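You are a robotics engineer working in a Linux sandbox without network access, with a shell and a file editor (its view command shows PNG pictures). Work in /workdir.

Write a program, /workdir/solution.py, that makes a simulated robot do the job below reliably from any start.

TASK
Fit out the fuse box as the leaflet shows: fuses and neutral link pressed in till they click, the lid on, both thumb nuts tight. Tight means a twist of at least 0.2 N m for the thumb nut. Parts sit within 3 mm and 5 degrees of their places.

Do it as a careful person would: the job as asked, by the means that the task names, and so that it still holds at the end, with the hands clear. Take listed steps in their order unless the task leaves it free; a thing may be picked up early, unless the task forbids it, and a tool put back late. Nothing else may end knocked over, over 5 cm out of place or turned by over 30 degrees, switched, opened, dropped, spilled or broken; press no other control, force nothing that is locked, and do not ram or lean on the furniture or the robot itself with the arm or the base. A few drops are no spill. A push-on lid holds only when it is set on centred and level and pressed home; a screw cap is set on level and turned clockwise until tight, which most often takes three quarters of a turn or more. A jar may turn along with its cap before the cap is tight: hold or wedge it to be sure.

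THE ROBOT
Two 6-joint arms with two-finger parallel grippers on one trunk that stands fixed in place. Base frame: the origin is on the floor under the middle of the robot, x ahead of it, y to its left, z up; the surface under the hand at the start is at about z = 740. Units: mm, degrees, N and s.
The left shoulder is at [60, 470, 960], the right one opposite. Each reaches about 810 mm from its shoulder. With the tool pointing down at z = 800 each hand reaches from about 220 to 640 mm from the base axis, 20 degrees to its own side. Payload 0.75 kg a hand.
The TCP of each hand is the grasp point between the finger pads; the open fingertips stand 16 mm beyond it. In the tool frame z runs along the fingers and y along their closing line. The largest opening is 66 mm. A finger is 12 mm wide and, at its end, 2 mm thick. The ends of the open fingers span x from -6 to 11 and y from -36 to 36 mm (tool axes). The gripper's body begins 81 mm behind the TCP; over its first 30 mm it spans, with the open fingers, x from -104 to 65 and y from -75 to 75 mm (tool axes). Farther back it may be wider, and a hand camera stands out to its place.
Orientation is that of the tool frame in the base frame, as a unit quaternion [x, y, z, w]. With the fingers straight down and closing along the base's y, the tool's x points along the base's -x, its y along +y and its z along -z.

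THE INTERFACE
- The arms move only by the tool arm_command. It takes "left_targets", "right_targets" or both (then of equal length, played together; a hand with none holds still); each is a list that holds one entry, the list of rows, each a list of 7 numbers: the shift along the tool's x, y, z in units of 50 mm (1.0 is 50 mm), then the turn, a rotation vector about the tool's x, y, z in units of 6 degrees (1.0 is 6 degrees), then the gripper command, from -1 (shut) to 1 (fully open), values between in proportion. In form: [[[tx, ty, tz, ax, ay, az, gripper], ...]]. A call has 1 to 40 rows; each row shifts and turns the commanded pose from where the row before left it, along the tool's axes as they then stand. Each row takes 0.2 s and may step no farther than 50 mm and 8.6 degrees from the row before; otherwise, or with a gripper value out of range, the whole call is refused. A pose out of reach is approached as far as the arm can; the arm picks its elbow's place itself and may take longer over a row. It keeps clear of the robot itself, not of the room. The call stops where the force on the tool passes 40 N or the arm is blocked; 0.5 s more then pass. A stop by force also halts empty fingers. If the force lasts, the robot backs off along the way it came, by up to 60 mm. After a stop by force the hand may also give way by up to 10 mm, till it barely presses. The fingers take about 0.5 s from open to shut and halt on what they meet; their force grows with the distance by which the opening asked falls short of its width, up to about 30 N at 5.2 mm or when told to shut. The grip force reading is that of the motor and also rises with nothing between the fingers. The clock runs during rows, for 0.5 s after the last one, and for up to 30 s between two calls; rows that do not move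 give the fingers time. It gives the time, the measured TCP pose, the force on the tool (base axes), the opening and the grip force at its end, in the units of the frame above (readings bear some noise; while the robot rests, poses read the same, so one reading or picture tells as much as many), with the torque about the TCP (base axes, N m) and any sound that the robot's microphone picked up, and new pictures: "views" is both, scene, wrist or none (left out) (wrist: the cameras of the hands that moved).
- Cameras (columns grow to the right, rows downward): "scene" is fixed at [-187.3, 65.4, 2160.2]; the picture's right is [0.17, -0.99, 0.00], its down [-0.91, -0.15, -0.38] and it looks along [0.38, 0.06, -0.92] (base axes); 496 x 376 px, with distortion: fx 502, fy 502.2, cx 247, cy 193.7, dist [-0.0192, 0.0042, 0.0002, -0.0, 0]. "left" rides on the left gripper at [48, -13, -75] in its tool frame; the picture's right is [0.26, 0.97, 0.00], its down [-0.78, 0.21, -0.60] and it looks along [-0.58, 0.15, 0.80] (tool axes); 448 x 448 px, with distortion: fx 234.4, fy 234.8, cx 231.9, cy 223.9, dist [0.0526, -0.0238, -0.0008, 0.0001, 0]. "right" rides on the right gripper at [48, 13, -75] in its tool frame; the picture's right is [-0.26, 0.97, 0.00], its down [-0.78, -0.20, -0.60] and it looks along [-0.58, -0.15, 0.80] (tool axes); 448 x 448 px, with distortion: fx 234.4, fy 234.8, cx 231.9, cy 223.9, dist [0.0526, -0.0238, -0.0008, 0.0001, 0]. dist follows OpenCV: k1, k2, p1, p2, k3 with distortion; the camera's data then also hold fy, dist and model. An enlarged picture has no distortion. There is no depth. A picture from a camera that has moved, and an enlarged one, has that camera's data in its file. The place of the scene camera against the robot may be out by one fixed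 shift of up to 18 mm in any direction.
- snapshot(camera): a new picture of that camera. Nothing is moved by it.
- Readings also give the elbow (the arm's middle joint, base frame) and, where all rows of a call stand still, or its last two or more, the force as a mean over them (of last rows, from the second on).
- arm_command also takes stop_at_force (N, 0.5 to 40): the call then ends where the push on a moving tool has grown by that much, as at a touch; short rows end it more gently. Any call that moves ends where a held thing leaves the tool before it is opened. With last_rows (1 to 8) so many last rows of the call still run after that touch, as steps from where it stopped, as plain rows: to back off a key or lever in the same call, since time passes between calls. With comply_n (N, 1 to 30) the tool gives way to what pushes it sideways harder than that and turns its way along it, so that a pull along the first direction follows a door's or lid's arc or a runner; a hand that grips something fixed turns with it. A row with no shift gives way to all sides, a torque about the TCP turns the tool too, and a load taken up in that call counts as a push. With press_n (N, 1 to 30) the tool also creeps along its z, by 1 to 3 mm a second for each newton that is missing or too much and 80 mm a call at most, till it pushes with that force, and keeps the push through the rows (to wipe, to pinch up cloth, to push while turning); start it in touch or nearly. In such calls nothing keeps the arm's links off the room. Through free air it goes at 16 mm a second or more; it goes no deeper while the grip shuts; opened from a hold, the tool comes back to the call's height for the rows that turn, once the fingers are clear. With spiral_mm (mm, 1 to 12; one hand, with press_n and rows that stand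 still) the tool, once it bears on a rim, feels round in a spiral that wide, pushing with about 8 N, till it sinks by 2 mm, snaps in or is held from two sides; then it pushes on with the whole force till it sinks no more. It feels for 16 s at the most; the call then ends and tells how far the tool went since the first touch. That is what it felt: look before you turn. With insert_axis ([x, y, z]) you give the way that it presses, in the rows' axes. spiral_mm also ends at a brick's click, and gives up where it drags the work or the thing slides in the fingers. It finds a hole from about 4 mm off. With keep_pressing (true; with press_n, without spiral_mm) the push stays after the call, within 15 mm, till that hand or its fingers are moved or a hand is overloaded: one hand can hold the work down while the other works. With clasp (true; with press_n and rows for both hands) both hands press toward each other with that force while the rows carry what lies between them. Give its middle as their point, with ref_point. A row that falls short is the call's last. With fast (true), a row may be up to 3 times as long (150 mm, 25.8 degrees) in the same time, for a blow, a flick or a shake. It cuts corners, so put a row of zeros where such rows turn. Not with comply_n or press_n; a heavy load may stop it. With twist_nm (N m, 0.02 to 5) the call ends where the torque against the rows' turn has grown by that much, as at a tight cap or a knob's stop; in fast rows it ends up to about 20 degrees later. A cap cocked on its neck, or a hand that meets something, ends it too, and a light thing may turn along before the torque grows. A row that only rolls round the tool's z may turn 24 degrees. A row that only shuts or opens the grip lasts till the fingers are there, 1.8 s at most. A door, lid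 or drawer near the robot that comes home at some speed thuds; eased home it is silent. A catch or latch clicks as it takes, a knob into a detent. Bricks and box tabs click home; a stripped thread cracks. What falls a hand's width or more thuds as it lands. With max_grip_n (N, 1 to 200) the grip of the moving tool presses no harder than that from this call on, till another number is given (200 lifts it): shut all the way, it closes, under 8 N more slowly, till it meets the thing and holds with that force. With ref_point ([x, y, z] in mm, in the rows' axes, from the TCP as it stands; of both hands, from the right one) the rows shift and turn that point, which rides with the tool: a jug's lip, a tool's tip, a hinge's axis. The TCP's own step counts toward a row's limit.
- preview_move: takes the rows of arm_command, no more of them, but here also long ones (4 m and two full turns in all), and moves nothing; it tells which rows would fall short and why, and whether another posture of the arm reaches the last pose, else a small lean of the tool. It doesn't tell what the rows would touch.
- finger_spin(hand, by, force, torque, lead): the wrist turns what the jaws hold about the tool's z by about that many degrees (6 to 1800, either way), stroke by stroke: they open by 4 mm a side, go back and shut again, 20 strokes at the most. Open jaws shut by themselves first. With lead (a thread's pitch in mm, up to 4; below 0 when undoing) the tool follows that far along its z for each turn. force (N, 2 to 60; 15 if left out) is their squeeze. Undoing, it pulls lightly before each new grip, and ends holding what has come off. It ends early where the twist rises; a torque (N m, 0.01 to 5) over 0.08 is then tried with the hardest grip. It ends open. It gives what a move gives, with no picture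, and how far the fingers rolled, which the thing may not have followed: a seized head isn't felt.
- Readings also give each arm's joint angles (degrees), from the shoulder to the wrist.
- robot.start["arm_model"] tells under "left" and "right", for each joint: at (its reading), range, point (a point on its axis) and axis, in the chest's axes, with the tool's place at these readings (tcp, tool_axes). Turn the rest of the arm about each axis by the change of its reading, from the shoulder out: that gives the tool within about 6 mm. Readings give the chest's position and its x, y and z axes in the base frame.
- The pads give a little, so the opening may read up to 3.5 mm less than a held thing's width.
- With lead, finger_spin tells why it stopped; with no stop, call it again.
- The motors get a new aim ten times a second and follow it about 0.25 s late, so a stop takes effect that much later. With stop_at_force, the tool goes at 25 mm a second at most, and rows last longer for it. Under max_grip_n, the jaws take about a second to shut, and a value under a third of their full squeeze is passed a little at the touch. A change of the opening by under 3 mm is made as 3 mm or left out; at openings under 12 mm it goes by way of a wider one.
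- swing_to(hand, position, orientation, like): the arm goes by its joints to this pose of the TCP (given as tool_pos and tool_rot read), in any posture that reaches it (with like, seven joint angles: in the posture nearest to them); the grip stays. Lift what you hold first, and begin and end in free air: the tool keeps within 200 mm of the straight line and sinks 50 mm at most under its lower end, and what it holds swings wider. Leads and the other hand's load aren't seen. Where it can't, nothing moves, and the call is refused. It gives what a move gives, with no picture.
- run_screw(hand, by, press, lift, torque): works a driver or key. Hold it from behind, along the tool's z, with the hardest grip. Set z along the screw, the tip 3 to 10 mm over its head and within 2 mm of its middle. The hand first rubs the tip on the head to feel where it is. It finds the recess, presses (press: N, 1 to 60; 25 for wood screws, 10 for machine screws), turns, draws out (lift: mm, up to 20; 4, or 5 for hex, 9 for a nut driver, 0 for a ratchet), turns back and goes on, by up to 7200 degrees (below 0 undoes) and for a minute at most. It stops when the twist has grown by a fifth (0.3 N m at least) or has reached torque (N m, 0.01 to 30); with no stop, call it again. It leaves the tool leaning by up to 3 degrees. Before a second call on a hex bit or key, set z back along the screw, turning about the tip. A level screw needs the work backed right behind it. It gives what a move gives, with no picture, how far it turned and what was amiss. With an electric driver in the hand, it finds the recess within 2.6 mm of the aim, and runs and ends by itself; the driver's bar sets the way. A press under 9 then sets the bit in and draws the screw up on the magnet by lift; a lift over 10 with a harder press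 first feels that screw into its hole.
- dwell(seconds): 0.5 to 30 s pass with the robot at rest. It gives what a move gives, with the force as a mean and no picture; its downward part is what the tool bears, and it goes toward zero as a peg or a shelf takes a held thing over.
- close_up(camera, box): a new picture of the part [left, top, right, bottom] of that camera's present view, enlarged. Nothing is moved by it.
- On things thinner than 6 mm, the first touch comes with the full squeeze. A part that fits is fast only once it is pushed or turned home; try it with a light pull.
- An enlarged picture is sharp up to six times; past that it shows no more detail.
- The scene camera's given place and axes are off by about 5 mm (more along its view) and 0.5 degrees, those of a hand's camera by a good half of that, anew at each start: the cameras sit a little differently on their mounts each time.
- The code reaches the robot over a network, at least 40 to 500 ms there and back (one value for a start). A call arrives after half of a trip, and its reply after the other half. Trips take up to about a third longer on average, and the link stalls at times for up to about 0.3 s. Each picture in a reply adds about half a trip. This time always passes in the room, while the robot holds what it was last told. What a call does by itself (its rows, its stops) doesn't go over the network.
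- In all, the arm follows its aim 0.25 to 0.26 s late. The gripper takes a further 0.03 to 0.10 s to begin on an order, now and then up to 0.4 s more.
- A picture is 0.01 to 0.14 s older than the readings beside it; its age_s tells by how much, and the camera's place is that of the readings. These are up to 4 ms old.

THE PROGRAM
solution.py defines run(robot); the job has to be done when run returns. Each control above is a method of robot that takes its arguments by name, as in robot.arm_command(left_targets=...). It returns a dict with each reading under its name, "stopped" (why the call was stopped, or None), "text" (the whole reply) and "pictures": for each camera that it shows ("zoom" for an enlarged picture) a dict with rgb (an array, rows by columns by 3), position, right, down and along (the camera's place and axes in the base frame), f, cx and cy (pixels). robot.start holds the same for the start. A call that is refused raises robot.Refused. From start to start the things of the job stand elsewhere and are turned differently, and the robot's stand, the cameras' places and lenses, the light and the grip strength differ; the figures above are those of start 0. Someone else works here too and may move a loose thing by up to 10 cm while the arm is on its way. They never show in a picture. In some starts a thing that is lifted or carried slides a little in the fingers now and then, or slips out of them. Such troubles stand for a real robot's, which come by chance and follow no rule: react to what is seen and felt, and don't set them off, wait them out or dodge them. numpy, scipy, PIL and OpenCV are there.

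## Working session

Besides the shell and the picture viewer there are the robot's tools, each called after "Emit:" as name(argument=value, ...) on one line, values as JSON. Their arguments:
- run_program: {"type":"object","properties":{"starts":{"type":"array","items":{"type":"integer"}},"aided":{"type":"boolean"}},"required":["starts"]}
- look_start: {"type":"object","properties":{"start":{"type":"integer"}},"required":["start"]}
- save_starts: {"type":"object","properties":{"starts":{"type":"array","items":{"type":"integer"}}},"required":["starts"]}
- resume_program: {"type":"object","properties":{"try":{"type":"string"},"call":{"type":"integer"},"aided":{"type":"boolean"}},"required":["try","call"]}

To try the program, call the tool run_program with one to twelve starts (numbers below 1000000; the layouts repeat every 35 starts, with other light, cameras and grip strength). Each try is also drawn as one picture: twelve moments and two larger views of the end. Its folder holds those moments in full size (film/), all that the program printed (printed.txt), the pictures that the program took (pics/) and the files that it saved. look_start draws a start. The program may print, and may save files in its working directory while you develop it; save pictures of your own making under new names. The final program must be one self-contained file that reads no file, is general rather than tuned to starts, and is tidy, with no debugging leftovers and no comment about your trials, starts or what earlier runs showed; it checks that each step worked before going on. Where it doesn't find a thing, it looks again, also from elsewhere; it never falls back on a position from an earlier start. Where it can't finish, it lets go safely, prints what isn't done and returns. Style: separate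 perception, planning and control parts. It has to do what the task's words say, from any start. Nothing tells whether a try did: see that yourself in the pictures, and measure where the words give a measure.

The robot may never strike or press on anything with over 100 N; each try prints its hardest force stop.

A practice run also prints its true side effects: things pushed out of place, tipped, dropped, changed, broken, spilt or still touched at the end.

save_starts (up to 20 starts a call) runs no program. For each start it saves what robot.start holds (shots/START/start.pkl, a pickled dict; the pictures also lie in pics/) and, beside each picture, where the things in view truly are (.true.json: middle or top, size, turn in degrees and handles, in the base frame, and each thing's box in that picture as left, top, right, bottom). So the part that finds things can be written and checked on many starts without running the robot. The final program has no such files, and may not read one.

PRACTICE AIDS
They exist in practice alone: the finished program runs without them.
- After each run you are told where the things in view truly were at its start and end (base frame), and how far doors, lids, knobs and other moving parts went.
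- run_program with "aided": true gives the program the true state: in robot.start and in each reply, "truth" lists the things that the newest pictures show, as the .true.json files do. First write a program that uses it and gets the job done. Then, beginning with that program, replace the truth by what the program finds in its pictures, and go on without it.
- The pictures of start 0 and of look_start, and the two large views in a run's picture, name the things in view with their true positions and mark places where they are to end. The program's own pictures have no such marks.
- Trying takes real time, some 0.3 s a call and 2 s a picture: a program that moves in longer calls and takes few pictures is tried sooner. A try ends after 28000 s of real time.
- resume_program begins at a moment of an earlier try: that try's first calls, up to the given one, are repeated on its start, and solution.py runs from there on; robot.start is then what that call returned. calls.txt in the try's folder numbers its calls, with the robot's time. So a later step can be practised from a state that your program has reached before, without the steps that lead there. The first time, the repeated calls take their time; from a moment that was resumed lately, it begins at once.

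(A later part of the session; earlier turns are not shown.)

View /workdir/runs/033_start94/film.png

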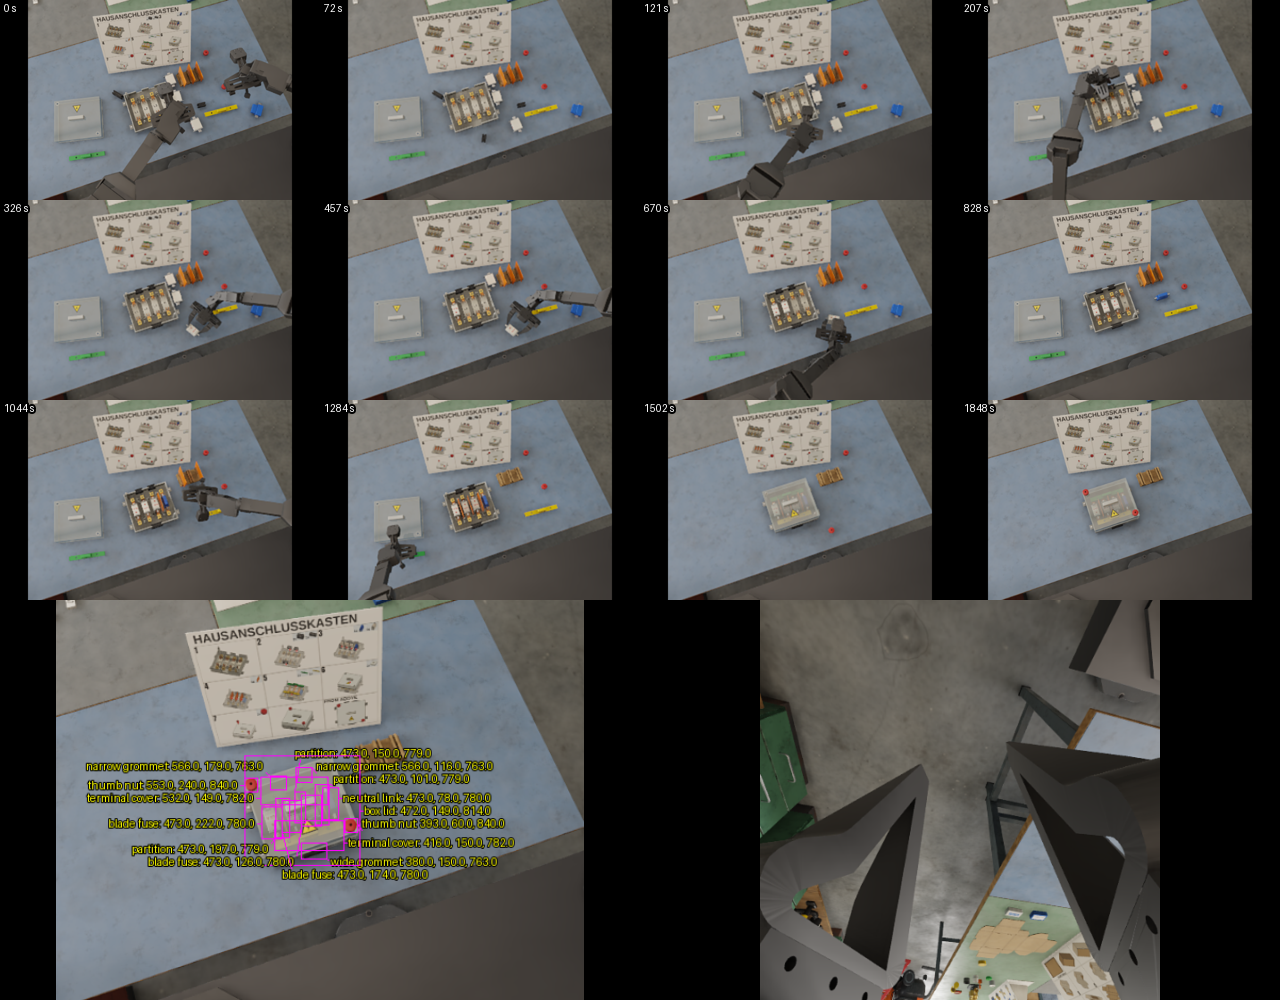

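```bash
cd /workdir && cmp solution.py tmp/final_033.py && echo same && python3 -m py_compile solution.py && echo compiles && wc -l solution.py && grep -nE "open\(|pickle|truth|imwrite|imread|np\.save|np\.load|\.json|TODO|DEBUG|debug" solution.py | head -20; grep -nE "^(import|from) " solution.py; echo ---; for d in runs/033_start*; do echo "== $d"; cat $d/printed.txt | head -30; done
```

```text
same
compiles
2576 solution.py
1947:    def open(self, gap):
2072:            hand.open(FULL_GAP)
2188:                hand.open(FULL_GAP - 15 * len(rolls))
2203:        hand.open(grip.to_take)
2242:        hand.open(gap)
2265:        taker.open(grip.to_take + 6)
2276:        giver.open(20)
2392:        hand.open(FULL_GAP / 2)
2412:        hand.open(NUT_GAP)
2438:            hand.open(NUT_GAP)
2444:        hand.open(NUT_GAP)
2459:                hand.open(max(hand.drive.gap + 7, 14))
9:import contextlib
10:import itertools
12:import cv2
13:import numpy as np
14:from scipy.linalg import block_diag
15:from scipy.optimize import linear_sum_assignment
16:from scipy.spatial import ConvexHull
17:from scipy.spatial.transform import Rotation
---
== runs/033_start100
far left grommet: the narrow grommet didn't enter
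The fuse box is fitted out.
== runs/033_start101
fuse L1: stopped in row 7 (left hand): the held thing left the tool; the commanded pose is now the measured one
fuse L1: stopped in row 5 (left hand): the held thing left the tool; the commanded pose is now the measured one
fuse L1: stopped in row 7 (left hand): the held thing left the tool; the commanded pose is now the measured one
yellow cover: the yellow cover doesn't sit in its place
The fuse box is fitted out.
== runs/033_start32
fuse L3: the fuse isn't where it was
The fuse box is fitted out.
== runs/033_start33
The fuse box is fitted out.
== runs/033_start34
fuse L1: stopped in row 7 (right hand): the held thing left the tool; the commanded pose is now the measured one
The fuse box is fitted out.
== runs/033_start35
fuse L2: the fuse isn't where it was
The fuse box is fitted out.
== runs/033_start37
The fuse box is fitted out.
== runs/033_start45
The fuse box is fitted out.
== runs/033_start91
fuse L2: stopped in row 5 (right hand): the held thing left the tool; the commanded pose is now the measured one
The fuse box is fitted out.
== runs/033_start94
fuse L2: the fuse isn't where it was
fuse L3: stopped in row 6 (left hand): the held thing left the tool; the commanded pose is now the measured one
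neutral link: the neutral link didn't go home
partition 3: the partition isn't where it was
The fuse box is fitted out.
== runs/033_start95
fuse L1: stopped in row 5 (right hand): the held thing left the tool; the commanded pose is now the measured one
The fuse box is fitted out.
== runs/033_start97
fuse L1: the fuse isn't where it was
The fuse box is fitted out.
```

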